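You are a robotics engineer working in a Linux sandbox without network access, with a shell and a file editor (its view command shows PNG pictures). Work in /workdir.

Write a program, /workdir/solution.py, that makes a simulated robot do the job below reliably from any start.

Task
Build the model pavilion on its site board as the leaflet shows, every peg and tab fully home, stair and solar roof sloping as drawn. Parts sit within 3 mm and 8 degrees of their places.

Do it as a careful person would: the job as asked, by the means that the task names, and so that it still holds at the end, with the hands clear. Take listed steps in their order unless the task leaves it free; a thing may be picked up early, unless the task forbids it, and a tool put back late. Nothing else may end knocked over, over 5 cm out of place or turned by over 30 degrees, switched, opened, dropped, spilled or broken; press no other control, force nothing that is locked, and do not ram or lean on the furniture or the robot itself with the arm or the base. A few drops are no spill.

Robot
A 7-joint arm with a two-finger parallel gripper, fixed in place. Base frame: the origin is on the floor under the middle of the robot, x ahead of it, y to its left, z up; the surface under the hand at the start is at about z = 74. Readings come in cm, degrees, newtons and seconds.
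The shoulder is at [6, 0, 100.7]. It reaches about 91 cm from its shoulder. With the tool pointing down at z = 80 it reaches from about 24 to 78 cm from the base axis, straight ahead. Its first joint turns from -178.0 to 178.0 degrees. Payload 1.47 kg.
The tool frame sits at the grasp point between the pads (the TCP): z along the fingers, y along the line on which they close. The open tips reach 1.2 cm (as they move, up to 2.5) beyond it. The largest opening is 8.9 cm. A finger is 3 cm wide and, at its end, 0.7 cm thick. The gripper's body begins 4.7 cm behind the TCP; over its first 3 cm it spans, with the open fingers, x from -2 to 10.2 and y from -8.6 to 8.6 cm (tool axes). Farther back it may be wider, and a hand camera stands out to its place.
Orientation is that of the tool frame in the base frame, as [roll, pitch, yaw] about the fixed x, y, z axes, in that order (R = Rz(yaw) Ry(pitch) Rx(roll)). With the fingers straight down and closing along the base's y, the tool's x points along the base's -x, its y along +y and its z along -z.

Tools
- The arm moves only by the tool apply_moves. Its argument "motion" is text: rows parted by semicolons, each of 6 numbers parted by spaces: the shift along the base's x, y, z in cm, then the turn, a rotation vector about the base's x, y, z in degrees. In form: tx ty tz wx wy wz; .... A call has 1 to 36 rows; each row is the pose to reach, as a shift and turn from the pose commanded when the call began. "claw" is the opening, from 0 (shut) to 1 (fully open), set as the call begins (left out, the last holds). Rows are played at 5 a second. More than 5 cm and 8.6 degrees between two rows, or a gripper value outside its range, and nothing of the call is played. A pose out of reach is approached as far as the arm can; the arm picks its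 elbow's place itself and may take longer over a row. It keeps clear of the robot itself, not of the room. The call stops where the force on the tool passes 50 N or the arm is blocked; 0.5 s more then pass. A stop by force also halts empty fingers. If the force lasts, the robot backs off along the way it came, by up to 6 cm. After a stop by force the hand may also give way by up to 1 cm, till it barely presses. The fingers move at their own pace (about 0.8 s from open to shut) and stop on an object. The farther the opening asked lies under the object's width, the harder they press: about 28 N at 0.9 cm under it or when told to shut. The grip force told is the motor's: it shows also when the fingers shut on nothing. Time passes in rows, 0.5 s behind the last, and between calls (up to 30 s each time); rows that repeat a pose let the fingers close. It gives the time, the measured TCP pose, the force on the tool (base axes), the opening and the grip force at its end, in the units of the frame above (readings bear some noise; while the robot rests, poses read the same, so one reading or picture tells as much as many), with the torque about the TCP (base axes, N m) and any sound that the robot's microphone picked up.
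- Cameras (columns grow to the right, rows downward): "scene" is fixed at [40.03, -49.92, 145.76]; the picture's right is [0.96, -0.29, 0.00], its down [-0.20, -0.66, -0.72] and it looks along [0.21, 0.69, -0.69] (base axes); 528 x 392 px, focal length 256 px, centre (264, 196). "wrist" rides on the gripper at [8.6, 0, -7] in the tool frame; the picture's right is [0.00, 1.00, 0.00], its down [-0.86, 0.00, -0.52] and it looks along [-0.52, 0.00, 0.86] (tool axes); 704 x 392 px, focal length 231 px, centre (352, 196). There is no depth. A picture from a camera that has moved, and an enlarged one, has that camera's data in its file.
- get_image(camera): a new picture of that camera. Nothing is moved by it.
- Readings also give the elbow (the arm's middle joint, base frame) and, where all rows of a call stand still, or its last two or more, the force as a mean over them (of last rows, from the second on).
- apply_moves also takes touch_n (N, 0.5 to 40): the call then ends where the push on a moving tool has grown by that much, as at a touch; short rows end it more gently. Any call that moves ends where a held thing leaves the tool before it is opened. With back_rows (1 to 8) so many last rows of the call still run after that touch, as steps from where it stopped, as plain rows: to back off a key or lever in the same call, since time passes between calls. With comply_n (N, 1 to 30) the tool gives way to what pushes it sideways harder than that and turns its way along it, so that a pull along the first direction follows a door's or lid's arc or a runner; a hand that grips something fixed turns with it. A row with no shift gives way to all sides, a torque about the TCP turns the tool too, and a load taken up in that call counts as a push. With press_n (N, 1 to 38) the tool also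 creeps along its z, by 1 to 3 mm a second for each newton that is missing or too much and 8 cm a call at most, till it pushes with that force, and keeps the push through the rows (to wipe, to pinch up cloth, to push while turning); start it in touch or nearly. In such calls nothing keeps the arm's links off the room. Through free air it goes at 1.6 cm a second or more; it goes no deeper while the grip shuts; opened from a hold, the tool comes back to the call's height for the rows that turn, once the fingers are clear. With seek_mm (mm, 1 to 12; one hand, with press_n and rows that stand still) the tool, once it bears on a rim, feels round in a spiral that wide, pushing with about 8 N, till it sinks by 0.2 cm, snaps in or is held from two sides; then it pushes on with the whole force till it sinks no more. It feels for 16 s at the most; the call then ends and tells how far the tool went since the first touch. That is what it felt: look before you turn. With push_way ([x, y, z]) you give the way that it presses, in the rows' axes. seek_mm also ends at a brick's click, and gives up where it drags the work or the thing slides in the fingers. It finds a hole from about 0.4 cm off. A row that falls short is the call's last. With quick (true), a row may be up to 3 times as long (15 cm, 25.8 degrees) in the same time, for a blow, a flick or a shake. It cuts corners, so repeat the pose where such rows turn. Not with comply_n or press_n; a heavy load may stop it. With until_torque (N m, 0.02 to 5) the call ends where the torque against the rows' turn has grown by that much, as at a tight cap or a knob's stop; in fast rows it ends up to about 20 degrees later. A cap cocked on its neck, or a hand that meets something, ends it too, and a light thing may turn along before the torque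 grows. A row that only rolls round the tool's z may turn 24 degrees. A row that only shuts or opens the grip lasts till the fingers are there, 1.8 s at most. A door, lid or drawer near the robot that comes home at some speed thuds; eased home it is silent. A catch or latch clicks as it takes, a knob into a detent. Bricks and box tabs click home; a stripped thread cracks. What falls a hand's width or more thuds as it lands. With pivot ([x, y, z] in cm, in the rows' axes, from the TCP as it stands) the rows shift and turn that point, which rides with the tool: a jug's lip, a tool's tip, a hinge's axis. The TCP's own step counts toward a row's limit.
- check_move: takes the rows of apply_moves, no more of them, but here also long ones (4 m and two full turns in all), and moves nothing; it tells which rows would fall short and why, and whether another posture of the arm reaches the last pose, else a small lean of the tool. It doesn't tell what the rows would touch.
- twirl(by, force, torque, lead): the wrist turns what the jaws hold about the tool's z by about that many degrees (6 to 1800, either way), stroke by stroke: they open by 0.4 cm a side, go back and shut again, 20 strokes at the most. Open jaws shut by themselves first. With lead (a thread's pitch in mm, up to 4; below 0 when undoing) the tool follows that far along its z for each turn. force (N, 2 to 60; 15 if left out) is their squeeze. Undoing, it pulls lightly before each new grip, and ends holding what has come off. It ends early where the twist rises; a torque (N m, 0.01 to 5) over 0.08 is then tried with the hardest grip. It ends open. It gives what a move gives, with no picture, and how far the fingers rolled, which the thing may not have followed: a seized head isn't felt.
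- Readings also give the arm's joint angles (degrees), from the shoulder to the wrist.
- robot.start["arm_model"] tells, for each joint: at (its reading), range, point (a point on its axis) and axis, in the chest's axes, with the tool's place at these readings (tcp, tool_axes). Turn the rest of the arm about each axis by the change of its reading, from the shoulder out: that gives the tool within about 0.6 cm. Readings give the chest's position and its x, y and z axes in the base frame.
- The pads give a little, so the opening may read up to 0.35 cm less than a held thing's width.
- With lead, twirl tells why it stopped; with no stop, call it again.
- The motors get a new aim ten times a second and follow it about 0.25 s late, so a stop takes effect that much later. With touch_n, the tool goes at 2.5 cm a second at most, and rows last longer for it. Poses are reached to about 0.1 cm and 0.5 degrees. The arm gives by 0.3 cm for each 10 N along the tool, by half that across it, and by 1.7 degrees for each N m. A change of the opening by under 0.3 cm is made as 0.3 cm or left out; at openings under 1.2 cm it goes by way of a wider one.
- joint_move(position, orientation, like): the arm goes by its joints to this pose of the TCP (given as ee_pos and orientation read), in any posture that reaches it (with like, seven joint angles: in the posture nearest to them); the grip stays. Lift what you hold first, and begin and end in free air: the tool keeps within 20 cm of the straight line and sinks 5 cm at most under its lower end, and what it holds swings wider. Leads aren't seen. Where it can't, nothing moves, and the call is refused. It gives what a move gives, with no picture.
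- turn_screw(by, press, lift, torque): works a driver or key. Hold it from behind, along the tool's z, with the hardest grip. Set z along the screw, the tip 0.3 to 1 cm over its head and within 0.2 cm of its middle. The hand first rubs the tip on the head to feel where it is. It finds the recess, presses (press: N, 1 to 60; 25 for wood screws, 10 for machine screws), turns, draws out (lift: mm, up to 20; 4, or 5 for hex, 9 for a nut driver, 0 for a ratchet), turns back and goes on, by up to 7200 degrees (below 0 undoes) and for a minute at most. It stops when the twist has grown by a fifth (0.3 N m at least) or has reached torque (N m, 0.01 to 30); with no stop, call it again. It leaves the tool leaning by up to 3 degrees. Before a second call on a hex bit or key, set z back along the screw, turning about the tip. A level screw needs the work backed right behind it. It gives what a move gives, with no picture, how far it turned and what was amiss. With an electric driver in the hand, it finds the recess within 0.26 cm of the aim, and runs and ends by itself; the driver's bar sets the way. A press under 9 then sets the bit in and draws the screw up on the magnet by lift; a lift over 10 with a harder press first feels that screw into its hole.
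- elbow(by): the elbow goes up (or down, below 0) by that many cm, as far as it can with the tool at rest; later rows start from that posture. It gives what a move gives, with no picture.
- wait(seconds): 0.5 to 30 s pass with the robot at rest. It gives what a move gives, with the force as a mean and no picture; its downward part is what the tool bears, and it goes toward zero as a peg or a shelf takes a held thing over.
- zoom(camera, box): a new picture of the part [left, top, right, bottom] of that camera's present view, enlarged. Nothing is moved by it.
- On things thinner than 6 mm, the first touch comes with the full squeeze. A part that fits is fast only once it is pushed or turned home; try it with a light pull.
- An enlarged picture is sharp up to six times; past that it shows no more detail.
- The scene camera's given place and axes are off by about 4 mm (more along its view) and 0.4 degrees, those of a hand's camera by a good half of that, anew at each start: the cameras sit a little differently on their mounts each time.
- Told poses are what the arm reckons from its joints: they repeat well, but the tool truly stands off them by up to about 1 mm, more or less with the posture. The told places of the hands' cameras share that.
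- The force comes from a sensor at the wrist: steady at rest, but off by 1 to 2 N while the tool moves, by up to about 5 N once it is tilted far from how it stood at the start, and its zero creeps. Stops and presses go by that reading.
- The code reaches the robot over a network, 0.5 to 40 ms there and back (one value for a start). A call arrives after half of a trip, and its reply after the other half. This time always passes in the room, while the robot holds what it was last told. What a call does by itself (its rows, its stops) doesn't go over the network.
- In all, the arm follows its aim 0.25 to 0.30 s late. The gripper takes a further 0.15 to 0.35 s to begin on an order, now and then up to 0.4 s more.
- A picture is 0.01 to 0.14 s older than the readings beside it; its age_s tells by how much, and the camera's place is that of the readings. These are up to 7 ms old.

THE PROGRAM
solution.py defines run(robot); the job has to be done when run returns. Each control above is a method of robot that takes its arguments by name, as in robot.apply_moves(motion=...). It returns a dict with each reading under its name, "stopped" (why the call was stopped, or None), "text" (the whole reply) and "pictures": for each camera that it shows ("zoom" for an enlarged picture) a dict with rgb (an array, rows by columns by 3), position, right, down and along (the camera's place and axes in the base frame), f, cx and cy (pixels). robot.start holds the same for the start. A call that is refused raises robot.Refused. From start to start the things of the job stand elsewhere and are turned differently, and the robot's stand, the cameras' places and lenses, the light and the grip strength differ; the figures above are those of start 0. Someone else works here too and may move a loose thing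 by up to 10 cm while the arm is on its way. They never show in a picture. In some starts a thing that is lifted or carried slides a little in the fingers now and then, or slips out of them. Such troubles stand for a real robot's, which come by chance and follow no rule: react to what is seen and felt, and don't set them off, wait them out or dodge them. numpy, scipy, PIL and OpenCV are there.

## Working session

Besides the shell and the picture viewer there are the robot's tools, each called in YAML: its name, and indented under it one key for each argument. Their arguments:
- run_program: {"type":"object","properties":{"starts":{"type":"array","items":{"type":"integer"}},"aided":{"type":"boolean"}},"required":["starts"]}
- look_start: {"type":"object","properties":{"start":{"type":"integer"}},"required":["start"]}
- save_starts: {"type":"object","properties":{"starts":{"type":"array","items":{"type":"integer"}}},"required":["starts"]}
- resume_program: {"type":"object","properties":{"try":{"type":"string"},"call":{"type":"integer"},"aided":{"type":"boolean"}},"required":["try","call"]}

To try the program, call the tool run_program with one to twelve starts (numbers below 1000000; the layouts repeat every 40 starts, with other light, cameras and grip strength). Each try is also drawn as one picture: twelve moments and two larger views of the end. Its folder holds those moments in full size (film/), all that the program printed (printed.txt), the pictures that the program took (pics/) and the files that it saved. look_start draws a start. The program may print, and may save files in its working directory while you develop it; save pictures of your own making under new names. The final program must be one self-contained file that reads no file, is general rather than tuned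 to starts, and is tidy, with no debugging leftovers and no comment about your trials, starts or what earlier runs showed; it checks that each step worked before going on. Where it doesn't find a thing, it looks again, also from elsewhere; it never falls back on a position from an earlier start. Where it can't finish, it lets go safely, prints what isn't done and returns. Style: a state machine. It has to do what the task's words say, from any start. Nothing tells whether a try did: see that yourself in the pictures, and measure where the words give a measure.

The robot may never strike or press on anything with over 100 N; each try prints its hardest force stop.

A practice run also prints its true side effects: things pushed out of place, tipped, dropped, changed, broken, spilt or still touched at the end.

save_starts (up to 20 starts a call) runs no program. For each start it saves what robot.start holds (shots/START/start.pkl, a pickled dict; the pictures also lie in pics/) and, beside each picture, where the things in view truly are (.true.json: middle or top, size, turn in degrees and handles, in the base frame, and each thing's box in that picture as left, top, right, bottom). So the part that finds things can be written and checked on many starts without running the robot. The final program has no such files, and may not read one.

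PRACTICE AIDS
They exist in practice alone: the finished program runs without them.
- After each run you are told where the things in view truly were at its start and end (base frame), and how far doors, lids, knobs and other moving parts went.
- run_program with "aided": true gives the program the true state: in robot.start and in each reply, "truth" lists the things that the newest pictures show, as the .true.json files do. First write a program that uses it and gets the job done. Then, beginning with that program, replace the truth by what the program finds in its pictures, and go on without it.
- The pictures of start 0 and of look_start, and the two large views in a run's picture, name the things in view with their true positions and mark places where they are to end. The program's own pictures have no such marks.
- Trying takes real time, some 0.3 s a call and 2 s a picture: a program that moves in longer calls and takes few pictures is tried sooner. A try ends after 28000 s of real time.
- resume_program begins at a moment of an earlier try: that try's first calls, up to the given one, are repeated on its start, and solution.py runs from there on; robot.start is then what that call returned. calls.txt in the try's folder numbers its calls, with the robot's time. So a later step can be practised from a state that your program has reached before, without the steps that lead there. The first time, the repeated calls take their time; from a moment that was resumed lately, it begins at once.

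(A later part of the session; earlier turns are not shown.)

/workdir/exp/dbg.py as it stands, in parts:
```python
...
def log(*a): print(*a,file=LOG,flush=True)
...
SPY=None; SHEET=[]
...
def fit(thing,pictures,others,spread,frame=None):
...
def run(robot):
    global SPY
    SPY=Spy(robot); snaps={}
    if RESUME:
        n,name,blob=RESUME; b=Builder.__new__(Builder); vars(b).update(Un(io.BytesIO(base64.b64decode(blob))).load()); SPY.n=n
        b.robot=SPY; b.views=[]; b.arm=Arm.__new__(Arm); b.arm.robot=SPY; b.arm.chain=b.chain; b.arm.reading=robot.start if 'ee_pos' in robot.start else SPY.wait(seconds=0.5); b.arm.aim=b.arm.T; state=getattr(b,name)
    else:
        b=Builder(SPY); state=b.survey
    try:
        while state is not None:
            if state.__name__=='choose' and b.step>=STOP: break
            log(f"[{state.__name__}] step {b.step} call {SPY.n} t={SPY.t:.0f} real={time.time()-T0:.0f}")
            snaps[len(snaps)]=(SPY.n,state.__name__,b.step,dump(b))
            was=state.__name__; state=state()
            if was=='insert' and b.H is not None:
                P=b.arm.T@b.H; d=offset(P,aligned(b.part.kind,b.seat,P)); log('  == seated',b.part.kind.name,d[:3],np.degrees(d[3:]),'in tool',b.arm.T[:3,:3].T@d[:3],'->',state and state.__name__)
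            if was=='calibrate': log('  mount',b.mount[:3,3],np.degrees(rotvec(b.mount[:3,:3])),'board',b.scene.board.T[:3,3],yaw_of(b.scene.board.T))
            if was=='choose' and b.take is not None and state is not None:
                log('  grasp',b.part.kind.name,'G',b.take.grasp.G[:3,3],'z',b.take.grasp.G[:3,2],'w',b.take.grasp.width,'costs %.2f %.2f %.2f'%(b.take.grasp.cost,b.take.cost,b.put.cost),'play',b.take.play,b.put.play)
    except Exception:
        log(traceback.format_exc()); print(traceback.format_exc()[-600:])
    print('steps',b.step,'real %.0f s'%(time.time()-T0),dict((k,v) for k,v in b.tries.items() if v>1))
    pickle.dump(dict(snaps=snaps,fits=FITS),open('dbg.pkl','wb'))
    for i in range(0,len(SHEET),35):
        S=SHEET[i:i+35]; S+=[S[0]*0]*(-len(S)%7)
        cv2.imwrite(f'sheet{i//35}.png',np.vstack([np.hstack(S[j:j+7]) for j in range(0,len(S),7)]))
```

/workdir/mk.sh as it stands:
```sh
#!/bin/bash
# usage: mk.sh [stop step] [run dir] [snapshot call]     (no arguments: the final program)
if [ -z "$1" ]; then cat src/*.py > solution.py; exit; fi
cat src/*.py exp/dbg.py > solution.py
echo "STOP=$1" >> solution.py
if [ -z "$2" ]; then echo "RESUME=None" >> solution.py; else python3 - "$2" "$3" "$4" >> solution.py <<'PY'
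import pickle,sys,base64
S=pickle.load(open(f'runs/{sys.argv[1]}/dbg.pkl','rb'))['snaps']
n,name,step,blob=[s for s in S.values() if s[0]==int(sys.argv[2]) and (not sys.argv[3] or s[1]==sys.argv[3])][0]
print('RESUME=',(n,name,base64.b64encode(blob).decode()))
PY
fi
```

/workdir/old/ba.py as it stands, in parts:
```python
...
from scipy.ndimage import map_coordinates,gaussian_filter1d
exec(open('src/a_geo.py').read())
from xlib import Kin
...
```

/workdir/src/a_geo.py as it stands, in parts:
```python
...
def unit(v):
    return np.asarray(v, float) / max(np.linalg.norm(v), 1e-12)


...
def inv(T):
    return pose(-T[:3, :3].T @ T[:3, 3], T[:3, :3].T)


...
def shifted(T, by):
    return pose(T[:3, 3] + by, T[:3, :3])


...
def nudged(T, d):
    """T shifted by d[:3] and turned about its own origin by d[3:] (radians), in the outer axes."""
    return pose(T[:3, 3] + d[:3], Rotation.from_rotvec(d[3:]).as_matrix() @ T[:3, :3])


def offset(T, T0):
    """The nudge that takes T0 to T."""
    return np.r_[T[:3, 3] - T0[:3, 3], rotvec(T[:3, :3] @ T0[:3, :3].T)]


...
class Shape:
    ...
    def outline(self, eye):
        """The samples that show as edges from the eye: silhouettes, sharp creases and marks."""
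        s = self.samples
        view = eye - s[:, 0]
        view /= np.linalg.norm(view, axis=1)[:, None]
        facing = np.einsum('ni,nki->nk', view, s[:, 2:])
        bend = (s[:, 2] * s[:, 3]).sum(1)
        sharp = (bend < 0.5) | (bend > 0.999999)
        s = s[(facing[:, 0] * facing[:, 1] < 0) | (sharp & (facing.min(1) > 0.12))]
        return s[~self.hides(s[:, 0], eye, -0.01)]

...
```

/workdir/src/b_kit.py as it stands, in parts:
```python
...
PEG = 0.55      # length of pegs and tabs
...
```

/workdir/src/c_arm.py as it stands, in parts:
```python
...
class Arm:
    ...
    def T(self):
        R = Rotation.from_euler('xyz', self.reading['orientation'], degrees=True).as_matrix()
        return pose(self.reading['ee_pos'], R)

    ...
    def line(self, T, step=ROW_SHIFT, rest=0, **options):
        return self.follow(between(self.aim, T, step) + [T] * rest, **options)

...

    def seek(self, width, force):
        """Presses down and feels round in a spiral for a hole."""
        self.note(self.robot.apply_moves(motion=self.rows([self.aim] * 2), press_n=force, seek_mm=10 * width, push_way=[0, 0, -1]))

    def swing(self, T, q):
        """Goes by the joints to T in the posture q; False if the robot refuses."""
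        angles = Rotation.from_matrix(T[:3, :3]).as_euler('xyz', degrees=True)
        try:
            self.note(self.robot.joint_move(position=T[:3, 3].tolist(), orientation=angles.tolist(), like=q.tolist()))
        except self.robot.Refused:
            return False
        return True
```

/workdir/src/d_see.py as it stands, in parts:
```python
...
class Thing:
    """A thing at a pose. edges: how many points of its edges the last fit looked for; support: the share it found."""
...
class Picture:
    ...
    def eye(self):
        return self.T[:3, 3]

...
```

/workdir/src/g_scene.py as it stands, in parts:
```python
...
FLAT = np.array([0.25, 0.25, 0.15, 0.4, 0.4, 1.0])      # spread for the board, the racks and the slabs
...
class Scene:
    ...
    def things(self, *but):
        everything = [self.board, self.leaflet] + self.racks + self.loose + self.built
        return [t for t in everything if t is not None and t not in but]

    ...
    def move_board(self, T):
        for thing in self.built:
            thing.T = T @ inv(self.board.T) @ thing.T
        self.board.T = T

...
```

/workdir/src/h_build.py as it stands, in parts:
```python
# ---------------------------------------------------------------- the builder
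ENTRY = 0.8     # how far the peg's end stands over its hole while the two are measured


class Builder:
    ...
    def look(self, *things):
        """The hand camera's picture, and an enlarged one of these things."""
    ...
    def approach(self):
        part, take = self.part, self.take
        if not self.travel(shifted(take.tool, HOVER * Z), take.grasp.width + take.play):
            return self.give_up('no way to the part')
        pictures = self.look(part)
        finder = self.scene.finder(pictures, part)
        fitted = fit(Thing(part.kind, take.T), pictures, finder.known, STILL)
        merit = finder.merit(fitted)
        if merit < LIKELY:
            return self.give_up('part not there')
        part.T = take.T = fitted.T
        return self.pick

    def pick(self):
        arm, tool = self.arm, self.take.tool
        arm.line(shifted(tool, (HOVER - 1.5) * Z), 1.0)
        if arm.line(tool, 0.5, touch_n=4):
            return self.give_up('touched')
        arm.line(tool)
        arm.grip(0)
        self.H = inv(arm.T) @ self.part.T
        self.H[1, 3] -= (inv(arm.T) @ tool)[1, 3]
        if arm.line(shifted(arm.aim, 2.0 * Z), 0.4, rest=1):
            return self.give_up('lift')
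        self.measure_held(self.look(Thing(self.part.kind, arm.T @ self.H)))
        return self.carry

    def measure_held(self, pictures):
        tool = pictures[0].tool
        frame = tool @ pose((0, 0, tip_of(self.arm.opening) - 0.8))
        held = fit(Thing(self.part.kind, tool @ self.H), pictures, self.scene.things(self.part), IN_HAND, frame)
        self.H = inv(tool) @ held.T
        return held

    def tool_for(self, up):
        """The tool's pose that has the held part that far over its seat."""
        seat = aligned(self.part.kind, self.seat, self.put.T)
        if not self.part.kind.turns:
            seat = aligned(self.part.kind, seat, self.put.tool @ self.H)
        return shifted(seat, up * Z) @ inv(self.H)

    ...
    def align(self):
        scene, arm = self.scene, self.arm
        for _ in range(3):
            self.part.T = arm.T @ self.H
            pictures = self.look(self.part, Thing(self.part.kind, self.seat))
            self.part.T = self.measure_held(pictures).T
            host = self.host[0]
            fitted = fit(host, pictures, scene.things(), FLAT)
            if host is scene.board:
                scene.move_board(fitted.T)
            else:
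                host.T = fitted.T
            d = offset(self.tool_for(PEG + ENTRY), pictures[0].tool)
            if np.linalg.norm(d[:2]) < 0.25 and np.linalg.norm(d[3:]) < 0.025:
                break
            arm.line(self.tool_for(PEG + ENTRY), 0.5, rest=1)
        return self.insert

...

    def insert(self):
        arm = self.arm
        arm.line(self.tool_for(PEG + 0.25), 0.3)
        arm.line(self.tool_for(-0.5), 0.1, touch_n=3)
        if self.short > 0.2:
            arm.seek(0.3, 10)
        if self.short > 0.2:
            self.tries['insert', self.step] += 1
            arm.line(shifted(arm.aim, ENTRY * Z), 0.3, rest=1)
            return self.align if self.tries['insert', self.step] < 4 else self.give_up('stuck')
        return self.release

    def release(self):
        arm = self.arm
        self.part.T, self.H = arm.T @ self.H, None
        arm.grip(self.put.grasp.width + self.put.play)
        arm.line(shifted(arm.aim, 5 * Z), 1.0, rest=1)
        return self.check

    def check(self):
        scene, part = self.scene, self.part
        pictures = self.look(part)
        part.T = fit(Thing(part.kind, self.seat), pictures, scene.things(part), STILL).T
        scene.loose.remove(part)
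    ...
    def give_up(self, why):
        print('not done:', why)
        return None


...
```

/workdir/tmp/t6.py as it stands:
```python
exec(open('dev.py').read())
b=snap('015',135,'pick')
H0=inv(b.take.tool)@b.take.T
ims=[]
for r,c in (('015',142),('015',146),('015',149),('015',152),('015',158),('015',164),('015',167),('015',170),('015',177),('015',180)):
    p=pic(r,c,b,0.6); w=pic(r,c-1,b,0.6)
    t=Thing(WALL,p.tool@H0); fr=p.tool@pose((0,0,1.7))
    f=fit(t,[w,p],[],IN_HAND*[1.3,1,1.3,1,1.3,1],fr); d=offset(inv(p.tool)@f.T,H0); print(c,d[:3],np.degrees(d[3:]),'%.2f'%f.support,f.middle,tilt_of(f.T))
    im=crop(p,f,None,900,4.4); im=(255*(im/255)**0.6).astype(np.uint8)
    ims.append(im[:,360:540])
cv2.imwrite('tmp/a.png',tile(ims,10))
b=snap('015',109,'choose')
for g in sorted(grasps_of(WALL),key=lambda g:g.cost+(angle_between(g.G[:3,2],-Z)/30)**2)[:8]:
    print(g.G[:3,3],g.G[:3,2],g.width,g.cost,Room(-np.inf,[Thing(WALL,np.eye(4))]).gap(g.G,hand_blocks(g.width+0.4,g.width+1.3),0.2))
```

View /workdir/tmp/a.png

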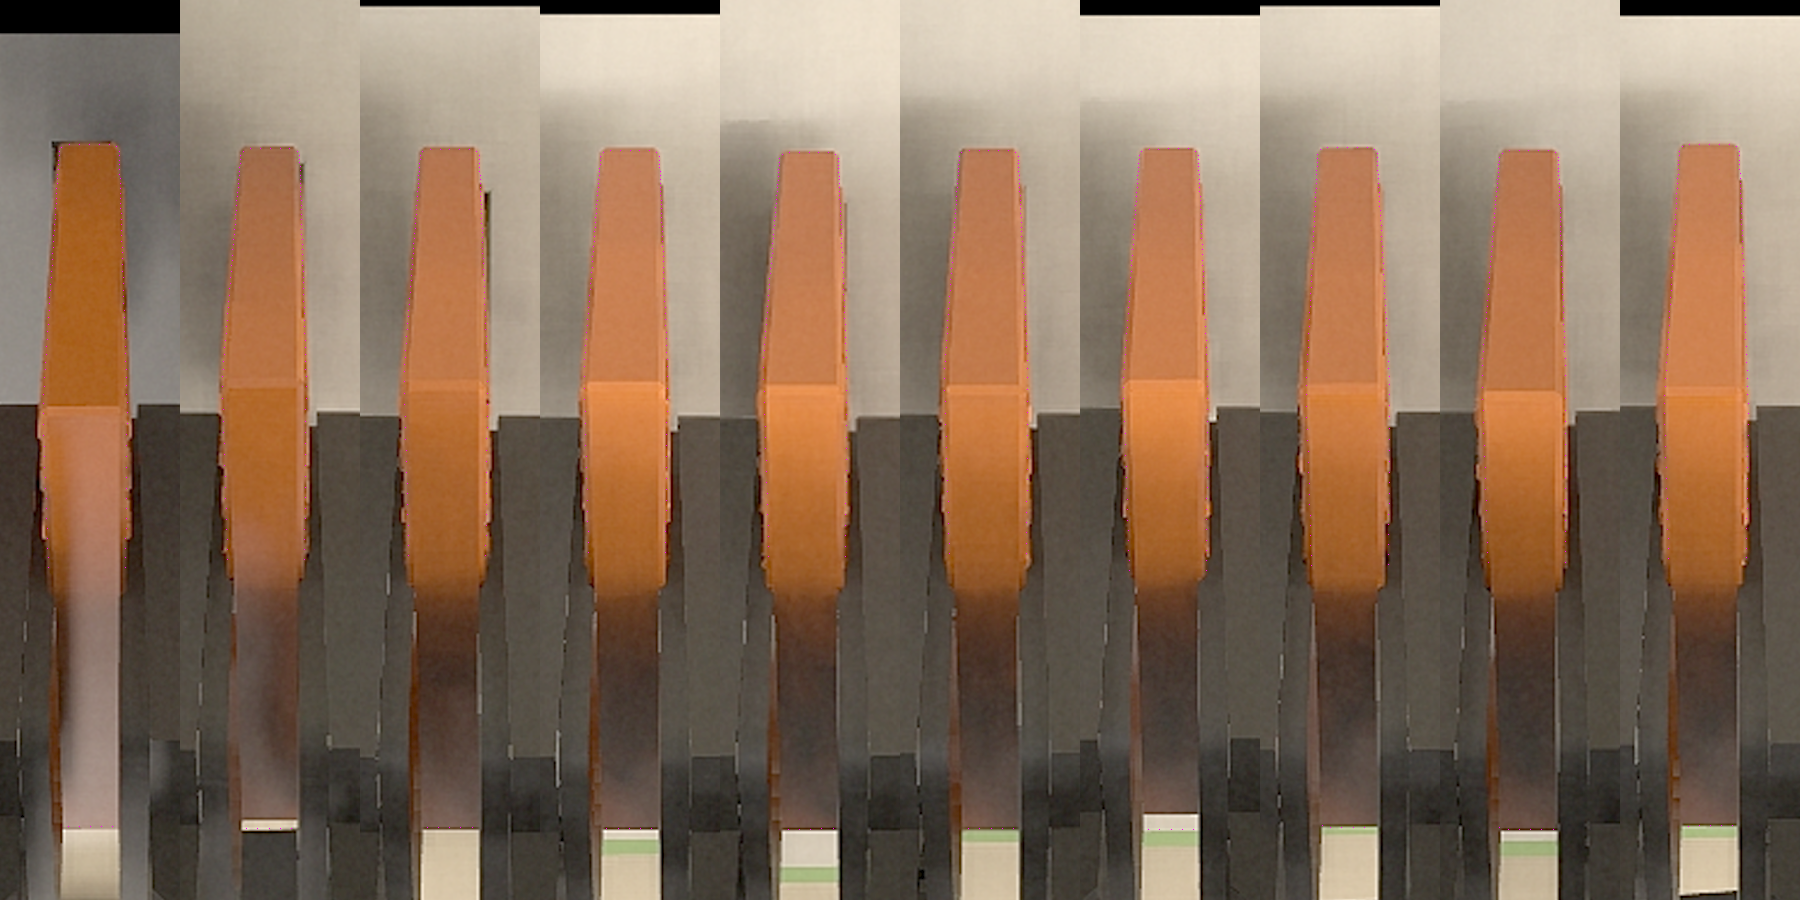

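```bash
cd /workdir && python3 - <<'EOF'
s=open('src/a_geo.py').read()
s=s.replace("sharp = (bend < 0.5) | (bend > 0.999999)","sharp = (bend < 0.75) | (bend > 0.999999)")
open('src/a_geo.py','w').write(s)
s=open('src/c_arm.py').read()
a=s.index('    def seek(self'); b=s.index('    def swing(self')
s=s[:a]+s[b:]
open('src/c_arm.py','w').write(s)
s=open('src/h_build.py').read()
a=s.index('    def insert(self):'); b=s.index('    def release(self):')
s=s[:a]+'''    def insert(self):
        arm = self.arm
        across = unit(arm.T[:3, 1] * [1, 1, 0])
        hops = [x * np.cross(Z, across) + y * across for x, y in HOPS[:5 + 8 * self.tries['insert', self.step]]]
        felt, over = [], PEG + 0.25
        while hops:
            hop = hops.pop(0)
            arm.line(shifted(self.tool_for(over), hop), 0.3)
            arm.line(shifted(self.tool_for(-0.9), hop), 0.1, touch_n=9)
            felt.append((self.short, hop))
            (lowest, best), rim = min(felt, key=lambda f: f[0]), max(short for short, _ in felt)
            if self.short < max(0.12, rim - 0.36):
                return self.release
            if lowest < rim - 0.36 and best is not hop:
                hops.insert(0, best)
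                felt = [f for f in felt if f[1] is not best]
            over = max(over, rim + 0.35)
            arm.line(shifted(arm.aim, (over - self.short) * Z), 0.3)
        self.tries['insert', self.step] += 1
        arm.line(self.tool_for(PEG + ENTRY), 0.3, rest=1)
        return self.align if self.tries['insert', self.step] < 4 else self.give_up('stuck')

'''+s[b:]
s=s.replace('''ENTRY = 0.8     # how far the peg's end stands over its hole while the two are measured
''','''ENTRY = 0.8     # how far the peg's end stands over its hole while the two are measured
HOPS = sorted(((0.15 * i, 0.15 * j) for i in range(-4, 5) for j in range(-2, 3)), key=lambda h: np.hypot(h[0], 1.7 * h[1]))
''')
s=s.replace('''        self.H = inv(arm.T) @ self.part.T
        self.H[1, 3] -= (inv(arm.T) @ tool)[1, 3]
''','''        error = offset(inv(arm.T) @ tool, np.eye(4))
        self.H = nudged(np.eye(4), error * [1, 0, 1, 0, 1, 0]) @ inv(self.take.grasp.G)
''')
s=s.replace('''        self.measure_held(self.look(Thing(self.part.kind, arm.T @ self.H)))
''','')
s=s.replace('''            host = self.host[0]
            fitted = fit(host, pictures, scene.things(), FLAT)
            if host is scene.board:
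                scene.move_board(fitted.T)
            else:
                host.T = fitted.T
''','''            self.track(pictures)
''')
s=s.replace('''    def tool_for(self''','''    def track(self, pictures):
        scene, host = self.scene, self.host[0]
        scene.move_board(fit(scene.board, pictures, scene.things(), FLAT).T)
        if host is not scene.board:
            host.T = fit(host, pictures, scene.things(), FLAT).T

    def tool_for(self''')
s=s.replace('''        pictures = self.look(part)
        part.T = fit(Thing(part.kind, self.seat)''','''        pictures = self.look(part)
        self.track(pictures)
        part.T = fit(Thing(part.kind, self.seat)''')
open('src/h_build.py','w').write(s)
s=open('exp/dbg.py').read()
s=s.replace("'->',state and state.__name__)","'calls',SPY.n-n0,'->',state and state.__name__)").replace("was=state.__name__; state=state()","was=state.__name__; n0=SPY.n; state=state()")
open('exp/dbg.py','w').write(s)
EOF
python3 tmp/t6.py | head -10; ./mk.sh 19
```

```text
142 [ 0.458  0.016 -0.351] [ 0.177  3.237 -0.074] 0.73 [33.256 28.302 79.292] 2.7578312791301
146 [-0.183  0.02   0.12 ] [ 0.012 -2.404 -0.283] 0.83 [33.765 -0.024 78.649] 4.594065509083105
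149 [-0.265  0.012  0.283] [ 0.072 -2.101 -0.162] 0.86 [33.882  0.049 78.715] 2.6459246750019902
152 [-0.091  0.018 -0.114] [ 0.194 -3.084 -0.156] 0.85 [34.    -0.033 79.277] 5.525866138068762
158 [-0.005  0.029 -0.308] [ 0.111 -3.381 -0.326] 0.83 [32.841 -0.32  78.746] 5.272067266531236
164 [-0.25   0.005  0.225] [ 0.222 -1.795 -0.118] 0.85 [32.292 -0.42  78.612] 5.5254629803727715
167 [-0.135  0.    -0.032] [ 0.372 -2.414 -0.098] 0.81 [32.543 -0.411 79.051] 6.612690611573507
170 [-0.25   0.005  0.226] [ 0.19  -1.744 -0.079] 0.84 [32.41  -0.409 78.715] 5.0195571070718135
177 [-0.175  0.04   0.018] [-0.223 -1.784 -0.354] 0.83 [32.034 -0.475 78.974] 7.717089435796559
180 [ 0.32   0.048 -0.204] [-0.288  1.258 -0.141] 0.81 [32.681 -0.525 79.216] 8.157124411825954
```

run_program:
  starts: [1,3]

```text
start 1: the program ran to its end; ended at 283 s after 196 calls; force stops 0; side effects: none; picture: runs/018_start1/film.png
truly, at the start (base frame, cm): model site board middle [38.5, 2.3, 74.9], turned -3.0 degrees; grey lift core middle [57.6, -8.0, 76.5], turned -46.0 degrees; white column middle [27.5, 36.0, 77.2], turned -90.0 degrees; white column middle [27.5, 31.0, 77.2], turned -90.0 degrees; white column middle [27.5, 26.0, 77.2], turned -90.0 degrees; white column middle [27.5, 21.0, 77.2], turned -90.0 degrees; orange wall middle [33.0, 35.0, 76.9], turned -90.0 degrees; yellow end wall middle [33.3, -21.5, 77.2], turned -91.0 degrees; teal window screen middle [27.5, -25.0, 76.9], turned -91.0 degrees; round tree middle [32.8, 51.6, 76.8], turned -72.0 degrees; orange wall middle [33.0, 27.8, 76.9], turned -90.0 degrees; yellow end wall middle [33.2, -26.0, 77.2], turned -91.0 degrees; teal window screen middle [23.5, -24.9, 76.9], turned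 -91.0 degrees; round tree middle [33.3, 44.9, 76.8], turned -82.0 degrees; pointed tree middle [48.7, 20.4, 77.5], turned -106.0 degrees; red stair middle [45.7, -38.8, 76.8], turned -160.0 degrees
truly, at the end (base frame, cm): model site board middle [38.3, 2.3, 74.9], turned -3.0 degrees; grey lift core middle [35.8, 3.9, 77.7], turned -3.0 degrees; white column middle [29.6, 8.2, 78.0], turned -137.0 degrees; white column middle [39.0, 15.0, 74.7], turned 38.0 degrees; white column middle [27.5, 26.0, 77.2], turned -90.0 degrees; white column middle [27.5, 21.0, 77.2], turned -90.0 degrees; orange wall middle [37.8, 7.8, 77.7], turned -3.0 degrees; yellow end wall middle [33.3, -21.5, 77.2], turned -91.0 degrees; teal window screen middle [27.5, -25.0, 76.9], turned -91.0 degrees; round tree middle [32.8, 51.6, 76.8], turned -72.0 degrees; orange wall middle [33.8, -0.1, 77.7], turned -2.0 degrees; yellow end wall middle [33.2, -26.0, 77.2], turned -91.0 degrees; teal window screen middle [23.5, -24.9, 76.9], turned -91.0 degrees; round tree middle [33.3, 44.9, 76.8], turned -82.0 degrees; pointed tree middle [48.7, 20.4, 77.5], turned -106.0 degrees; red stair middle [45.7, -38.8, 76.8], turned -160.0 degrees
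not done: no way to the seat
steps 4 real 255 s {}

start 3: the program ran to its end; ended at 929 s after 536 calls; force stops 0; side effects: none; picture: runs/018_start3/film.png
truly, at the start (base frame, cm): model site board middle [52.2, 2.2, 74.9], turned 3.0 degrees; grey lift core middle [35.3, 12.5, 76.5], turned 97.0 degrees; white column middle [32.5, 36.0, 77.2], turned -90.0 degrees; white column middle [32.5, 31.0, 77.2], turned -90.0 degrees; white column middle [32.5, 26.0, 77.2], turned -90.0 degrees; white column middle [32.5, 21.0, 77.2], turned -90.0 degrees; orange wall middle [38.0, 35.0, 76.9], turned -90.0 degrees; yellow end wall middle [41.5, -20.5, 77.2], turned -90.0 degrees; teal window screen middle [35.8, -24.0, 76.9], turned -90.0 degrees; round tree middle [32.6, 46.7, 76.8], turned -119.0 degrees; orange wall middle [38.0, 27.8, 76.9], turned -90.0 degrees; yellow end wall middle [41.5, -25.0, 77.2], turned -90.0 degrees; teal window screen middle [31.8, -24.0, 76.9], turned -90.0 degrees; round tree middle [50.8, 32.2, 76.8], turned -93.0 degrees; pointed tree middle [28.3, 30.2, 77.5], turned -149.0 degrees; red stair middle [32.3, -48.6, 76.8], turned 67.0 degrees
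truly, at the end (base frame, cm): model site board middle [52.0, 2.2, 74.9], turned 3.0 degrees; white column middle [43.3, -0.8, 78.0], turned -131.0 degrees; white column middle [56.1, -0.1, 78.0], turned -131.0 degrees; orange wall middle [51.0, 7.6, 77.7], turned 3.0 degrees; yellow end wall middle [43.2, 3.2, 83.0], turned 3.0 degrees; teal window screen middle [49.3, 7.5, 82.7], turned 3.0 degrees; round tree middle [32.6, 46.7, 76.8], turned -119.0 degrees; orange wall middle [47.9, -0.5, 77.7], turned -176.0 degrees; yellow end wall middle [55.9, 3.9, 83.0], turned 3.0 degrees; teal window screen middle [49.8, -0.5, 82.7], turned 3.0 degrees; round tree middle [44.0, -5.3, 78.0], turned 140.0 degrees; pointed tree middle [63.3, -2.6, 78.7], turned 155.0 degrees; red stair middle [58.3, 5.3, 78.0], turned 3.0 degrees; solar roof middle [53.1, 3.8, 86.4], turned 3.0 degrees; white upper floor middle [49.5, 3.5, 82.7], turned -177.0 degrees; grey roof middle [49.6, 3.6, 86.1], turned 3.0 degrees
steps 19 real 862 s {}
```

```bash
cd /workdir && cat > lg.sh <<'EOF'
#!/bin/bash
# lg.sh run : the log without calls
cut -c1-${2:-170} runs/$1*/log.txt | grep -v '^   #' | grep -v '^\[\(approach\|pick\|carry\|align\|release\|check\|insert\)'
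EOF
chmod +x lg.sh; grep -h '==\|grasp\|fit\[check' runs/018_start3/log.txt | cut -c1-170; echo; tail -22 runs/018_start1/log.txt | cut -c1-260
```

```text
  grasp lift core G [0.  0.  4.3] z [ 0.  0. -1.] w 2.6 costs 0.51 0.01 0.00 play 1.3 1.3
  == seated lift core [ 0.05 -0.01  0.01] [ 0.02 -0.01 -0.23] in tool [ 0.05  0.01 -0.01] calls 2 -> release
  fit[check] #103 lift core: d=[ 0.05 -0.    0.  ] r=[ 0.   -0.09  0.53] sup=0.84 n=545 at [49.77  3.53 75.84] tilt 0.2
  grasp orange wall G [0.   0.   4.12] z [ 0.  0. -1.] w 4.8 costs 0.60 0.74 0.24 play 0.9 1.3
  == seated orange wall [-0.02  0.16  0.17] [-0.09 -0.01  0.06] in tool [ 0.15 -0.01 -0.17] calls 8 -> release
  fit[check] #130 orange wall: d=[-0.04  0.18  0.2 ] r=[1.16 0.05 0.44] sup=0.92 n=662 at [51.28  7.79 76.03] tilt 1.1
  grasp orange wall G [0.   0.   4.12] z [ 0.  0. -1.] w 4.8 costs 0.60 0.06 0.26 play 1.3 1.3
  == seated orange wall [-0.03  0.07 -0.03] [-0.28 -0.08 -0.1 ] in tool [-0.07  0.02  0.03] calls 5 -> release
  fit[check] #153 orange wall: d=[ 0.02 -0.04 -0.03] r=[-0.86 -0.11  0.47] sup=0.94 n=728 at [48.17 -0.58 75.79] tilt 1.0
  grasp column G [ 0.    0.   -0.02] z [-0.  0.  1.] w 1.2 costs 0.61 0.00 0.00 play 1.3 1.3
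  == seated column [ 0.    0.01 -0.02] [-0.29  0.25 -0.  ] in tool [ 0.01 -0.01  0.02] calls 10 -> release
  fit[check] #181 column: d=[0.02 0.02 0.03] r=[0.27 0.03 0.13] sup=0.86 n=298 at [43.13  7.17 75.88] tilt 0.3
  grasp column G [ 0.    0.   -0.02] z [-0.  0.  1.] w 1.2 costs 0.61 0.00 0.06 play 1.3 1.3
  == seated column [-0.11 -0.   -0.03] [-0.14  0.02 -0.  ] in tool [-0.11 -0.01  0.03] calls 18 -> release
  fit[check] #217 column: d=[ 0.02 -0.03  0.  ] r=[-0.09 -0.11  0.08] sup=0.88 n=298 at [55.77  7.86 75.82] tilt 0.2
  grasp column G [ 0.    0.   -0.02] z [-0.  0.  1.] w 1.2 costs 0.61 0.00 0.08 play 1.3 1.3
  == seated column [-0.12 -0.02  0.  ] [ 0.22 -0.1  -0.  ] in tool [-0.12  0.01 -0.  ] calls 14 -> release
  fit[check] #249 column: d=[-0.09  0.02  0.04] r=[ 0.05  0.54 -0.09] sup=0.88 n=293 at [43.33 -0.85 75.86] tilt 0.7
  grasp column G [ 0.    0.   -0.02] z [-0.  0.  1.] w 1.2 costs 0.61 0.00 0.00 play 1.3 1.3
  == seated column [-0.05 -0.03  0.02] [ 0.14 -0.08  0.  ] in tool [-0.06  0.03 -0.02] calls 14 -> release
  fit[check] #281 column: d=[-0.01 -0.01  0.01] r=[ 0.28  0.   -0.1 ] sup=0.88 n=302 at [56.13 -0.12 75.84] tilt 0.3
  grasp upper floor G [0.  0.  4.9] z [ 0.  0. -1.] w 2.6 costs 0.51 0.05 0.00 play 1.3 1.3
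  == seated upper floor [0.06 0.02 0.01] [-0.04 -0.11 -0.  ] in tool [ 0.06 -0.02 -0.01] calls 2 -> release
  fit[check] #300 upper floor: d=[ 0.02 -0.01  0.01] r=[-0.05 -0.01 -0.04] sup=0.93 n=817 at [49.55  3.5  80.21] tilt 0.1
  grasp yellow end wall G [-0.    0.    0.34] z [0. 0. 1.] w 5.6 costs 0.60 0.38 0.00 play 1.3 1.3
  == seated yellow end wall [-0.02  0.02 -0.  ] [ 0.06 -0.41 -0.16] in tool [-0.02 -0.02  0.  ] calls 10 -> release
  fit[check] #327 yellow end wall: d=[0.02 0.03 0.02] r=[ 0.01 -0.04 -0.24] sup=0.94 n=558 at [43.2   3.14 80.85] tilt 0.1
  grasp yellow end wall G [-0.    0.    0.34] z [0. 0. 1.] w 5.6 costs 0.60 0.36 0.00 play 1.3 1.3
  == seated yellow end wall [0.06 0.   0.  ] [-0.09 -0.14 -0.17] in tool [ 0.06  0.   -0.  ] calls 10 -> release
  fit[check] #354 yellow end wall: d=[-0.02 -0.01  0.  ] r=[-0.02  0.02 -0.03] sup=0.94 n=558 at [55.91  3.85 80.83] tilt 0.1
  grasp window screen G [0.   0.   4.29] z [ 0.  0. -1.] w 0.6 costs 0.51 0.09 0.70 play 1.3 0.6
  == seated window screen [0.06 0.03 0.  ] [ 0.07  0.05 -0.1 ] in tool [ 0.06 -0.02 -0.  ] calls 2 -> release
  fit[check] #373 window screen: d=[ 0.04 -0.01  0.03] r=[ 0.01 -0.2  -0.06] sup=1.00 n=349 at [49.38  7.5  80.83] tilt 0.2
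  grasp window screen G [0.   0.   4.89] z [ 0.  0. -1.] w 0.6 costs 0.51 0.08 0.65 play 1.3 0.9
  == seated window screen [ 0.04 -0.02  0.02] [ 0.01 -0.12 -0.11] in tool [ 0.04  0.03 -0.02] calls 2 -> release
  fit[check] #392 window screen: d=[ 0.02 -0.02  0.02] r=[ 0.03 -0.23 -0.1 ] sup=1.00 n=349 at [49.81 -0.5  80.84] tilt 0.2
  grasp roof G [-2.    0.    3.16] z [ 0.  0. -1.] w 4.6 costs 1.91 0.05 0.27 play 1.3 1.3
  == seated roof [0.07 0.01 0.02] [-0.08  0.06  0.05] in tool [ 0.01  0.07 -0.02] calls 2 -> release
  fit[check] #411 roof: d=[0.05 0.02 0.04] r=[-0.01  0.14  0.02] sup=0.93 n=806 at [49.61  3.53 85.24] tilt 0.1
  grasp dome G [-0.59  0.    2.62] z [ 0.26  0.   -0.97] w 4.6 costs 2.80 0.30 0.59 play 1.3 1.3
  == seated dome [ 0.14  0.   -0.11] [ 0.13 -0.49 -0.  ] in tool [0.11 0.01 0.15] calls 2 -> release
  fit[check] #430 dome: d=[ 0.06  0.01 -0.07] r=[-0.09 -0.3  -0.02] sup=1.00 n=206 at [47.68  3.42 86.94] tilt 0.1
  grasp solar roof G [0.   0.   2.96] z [ 0.  0. -1.] w 2.4 costs 0.88 0.44 2.01 play 1.3 0.6
  == seated solar roof [ 0.01 -0.    0.07] [ 0.07 -0.19  0.18] in tool [-0.    0.01 -0.07] calls 2 -> release
  fit[check] #449 solar roof: d=[ 0.01 -0.    0.02] r=[-0.49 -0.35 -0.42] sup=0.99 n=616 at [53.15  3.7  85.81] tilt 0.4
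  grasp lantern G [0.   0.   2.83] z [ 0.  0. -1.] w 1.5 costs 1.31 0.00 0.03 play 1.3 1.3
  == seated lantern [0.07 0.01 0.09] [ 0.06 -0.47  0.  ] in tool [ 0.07 -0.   -0.09] calls 2 -> release
  fit[check] #469 lantern: d=[-0.03  0.03  0.  ] r=[-0.35 -0.01  0.03] sup=0.94 n=261 at [47.65  3.42 89.36] tilt 0.2
  grasp stair G [1.62 1.75 5.63] z [-0.26  0.   -0.97] w 2.0999999999999996 costs 2.18 0.66 0.61 play 1.3 1.3
  == seated stair [0.06 0.02 0.01] [0.   0.18 0.16] in tool [ 0.05 -0.02 -0.02] calls 2 -> release
  fit[check] #490 stair: d=[0.07 0.03 0.04] r=[ 0.12  0.34 -0.3 ] sup=0.98 n=650 at [58.43  5.24 75.87] tilt 0.4
  grasp pointed tree G [0.   0.   3.71] z [ 0.  0. -1.] w 2.4 costs 1.20 0.00 0.00 play 1.3 1.3
  == seated pointed tree [-0.04 -0.01 -0.03] [ 0.09 -0.28 -0.  ] in tool [-0.04  0.01  0.03] calls 5 -> release
  fit[check] #512 pointed tree: d=[-0.03  0.01 -0.  ] r=[ 0.02 -0.31 -0.02] sup=0.93 n=267 at [63.35 -2.66 75.8 ] tilt 0.3
  grasp round tree G [0.5  0.   4.78] z [ 0.  0. -1.] w 3.0 costs 1.38 0.00 0.21 play 1.3 1.3
  == seated round tree [-0.02  0.13 -0.  ] [0.25 0.23 0.  ] in tool [-0.13  0.01  0.01] calls 5 -> release
  fit[check] #535 round tree: d=[-0.    0.02  0.01] r=[-0.15 -0.11 -0.08] sup=0.93 n=278 at [44.04 -5.31 75.79] tilt 0.2

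  == seated column [-0.18 -0.04  0.03] [ 0.01 -0.15 -0.  ] in tool [-0.19 -0.   -0.03] calls 18 -> release
[release] step 3 call 180 t=264 real=242
   #181 apply_moves n=1 last=[0.00 0.00 0.00 0.00 0.00 0.00] {'claw': 0.2815315315315315} -> p=[29.73, 8.19, 80.29] o=[179.9, -0.2, 12.1] F=[0.5, 0.0, -0.4] w=2.48 g=0.0 q3=6.2 q7=3.8 
   #182 apply_moves n=6 last=[0.00 0.00 5.00 0.00 0.00 0.00] {} -> p=[29.65, 8.15, 85.26] o=[179.9, -0.1, 12.2] F=[0.3, -0.1, -0.3] w=2.48 g=0.1 q3=5.5 q7=3.7 
[check] step 3 call 182 t=267 real=243
  fit[track] #184 site board: d=[-0.17 -0.   -0.02] r=[0.04 0.04 0.32] sup=0.97 n=483 at [35.95  3.89 75.8 ] tilt 0.1
  fit[check] #184 column: d=[-0.03 -0.    0.01] r=[-0.18 -0.02  0.09] sup=0.83 n=300 at [29.71  8.17 75.82] tilt 0.0
[choose] step 4 call 184 t=267 real=245
  grasp column G [ 0.    0.   -0.02] z [-0.  0.  1.] w 1.2 costs 0.61 0.00 0.21 play 1.3 1.3
[approach] step 4 call 184 t=267 real=245
   #185 apply_moves n=8 last=[-2.12 22.87 0.68 0.00 0.21 47.80] {'claw': 0.2815315315315315} -> p=[27.57, 31.13, 85.94] o=[-179.8, 0.1, 59.8] F=[0.4, 0.1, -0.1] w=2.48 g=0.1 q3=20.6 q7=-8.1 
   #186 elbow n=1 last=[] {'by': 20} -> p=[27.62, 31.04, 85.93] o=[-179.8, -0.1, 59.8] F=[0.5, 0.0, -0.7] w=2.48 g=0.2 q3=20.5 q7=-8.2 
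   #187 apply_moves n=2 last=[-0.02 0.01 0.04 -0.16 -0.12 0.12] {} -> p=[27.61, 31.05, 86.04] o=[-179.8, -0.1, 59.8] F=[0.4, 0.0, -0.6] w=2.48 g=0.2 q3=20.5 q7=-8.2 
  fit[approach] #189 column: d=[ 0.01  0.01 -0.  ] r=[ 0.04 -0.09  0.09] sup=0.92 n=296 at [27.6  31.06 79.44] tilt 179.9
[pick] step 4 call 189 t=272 real=249
   #190 apply_moves n=2 last=[0.00 0.01 -1.52 0.01 -0.12 0.11] {} -> p=[27.55, 31.07, 84.45] o=[179.9, 0.1, 60.2] F=[0.7, 0.0, -0.7] w=2.48 g=0.0 q3=21.0 q7=-7.3 
   #191 apply_moves n=10 last=[0.01 -0.00 -5.00 0.04 -0.01 -0.04] {'touch_n': 4} -> p=[27.54, 31.07, 79.47] o=[179.9, 0.0, 60.1] F=[0.4, -0.3, -0.2] w=2.48 g=0.1 q3=21.2 q7=-3.5 
   #192 apply_moves n=1 last=[0.01 -0.00 -0.00 0.02 0.00 -0.02] {} -> p=[27.53, 31.06, 79.47] o=[179.9, 0.0, 60.2] F=[0.6, -0.1, -0.4] w=2.48 g=0.1 q3=21.2 q7=-3.6 
   #193 apply_moves n=1 last=[0.00 0.00 0.00 0.00 0.00 0.00] {'claw': 0.0} -> p=[27.53, 31.06, 79.47] o=[179.9, 0.0, 60.2] F=[0.4, -0.1, -0.2] w=1.2 g=27.5 q3=21.2 q7=-3.6 
   #194 apply_moves n=6 last=[0.00 0.00 2.00 0.00 0.00 0.00] {} -> p=[27.55, 31.08, 81.45] o=[179.9, 0.0, 60.2] F=[0.4, 0.0, -0.7] w=1.2 g=28.1 q3=21.4 q7=-5.4 
[carry] step 4 call 194 t=280 real=253
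   #195 apply_moves n=17 last=[14.92 -23.48 3.12 0.10 0.28 -62.69] {} -> p=[40.11, 15.39, 85.56] o=[-179.8, 0.0, 15.4] F=[0.4, -0.2, -0.8] w=0.0 g=22.6 q3=7.2 q7=7.4 STOP stopped in row 13: the held thing left the tool; the commanded pose is now the measured o
```

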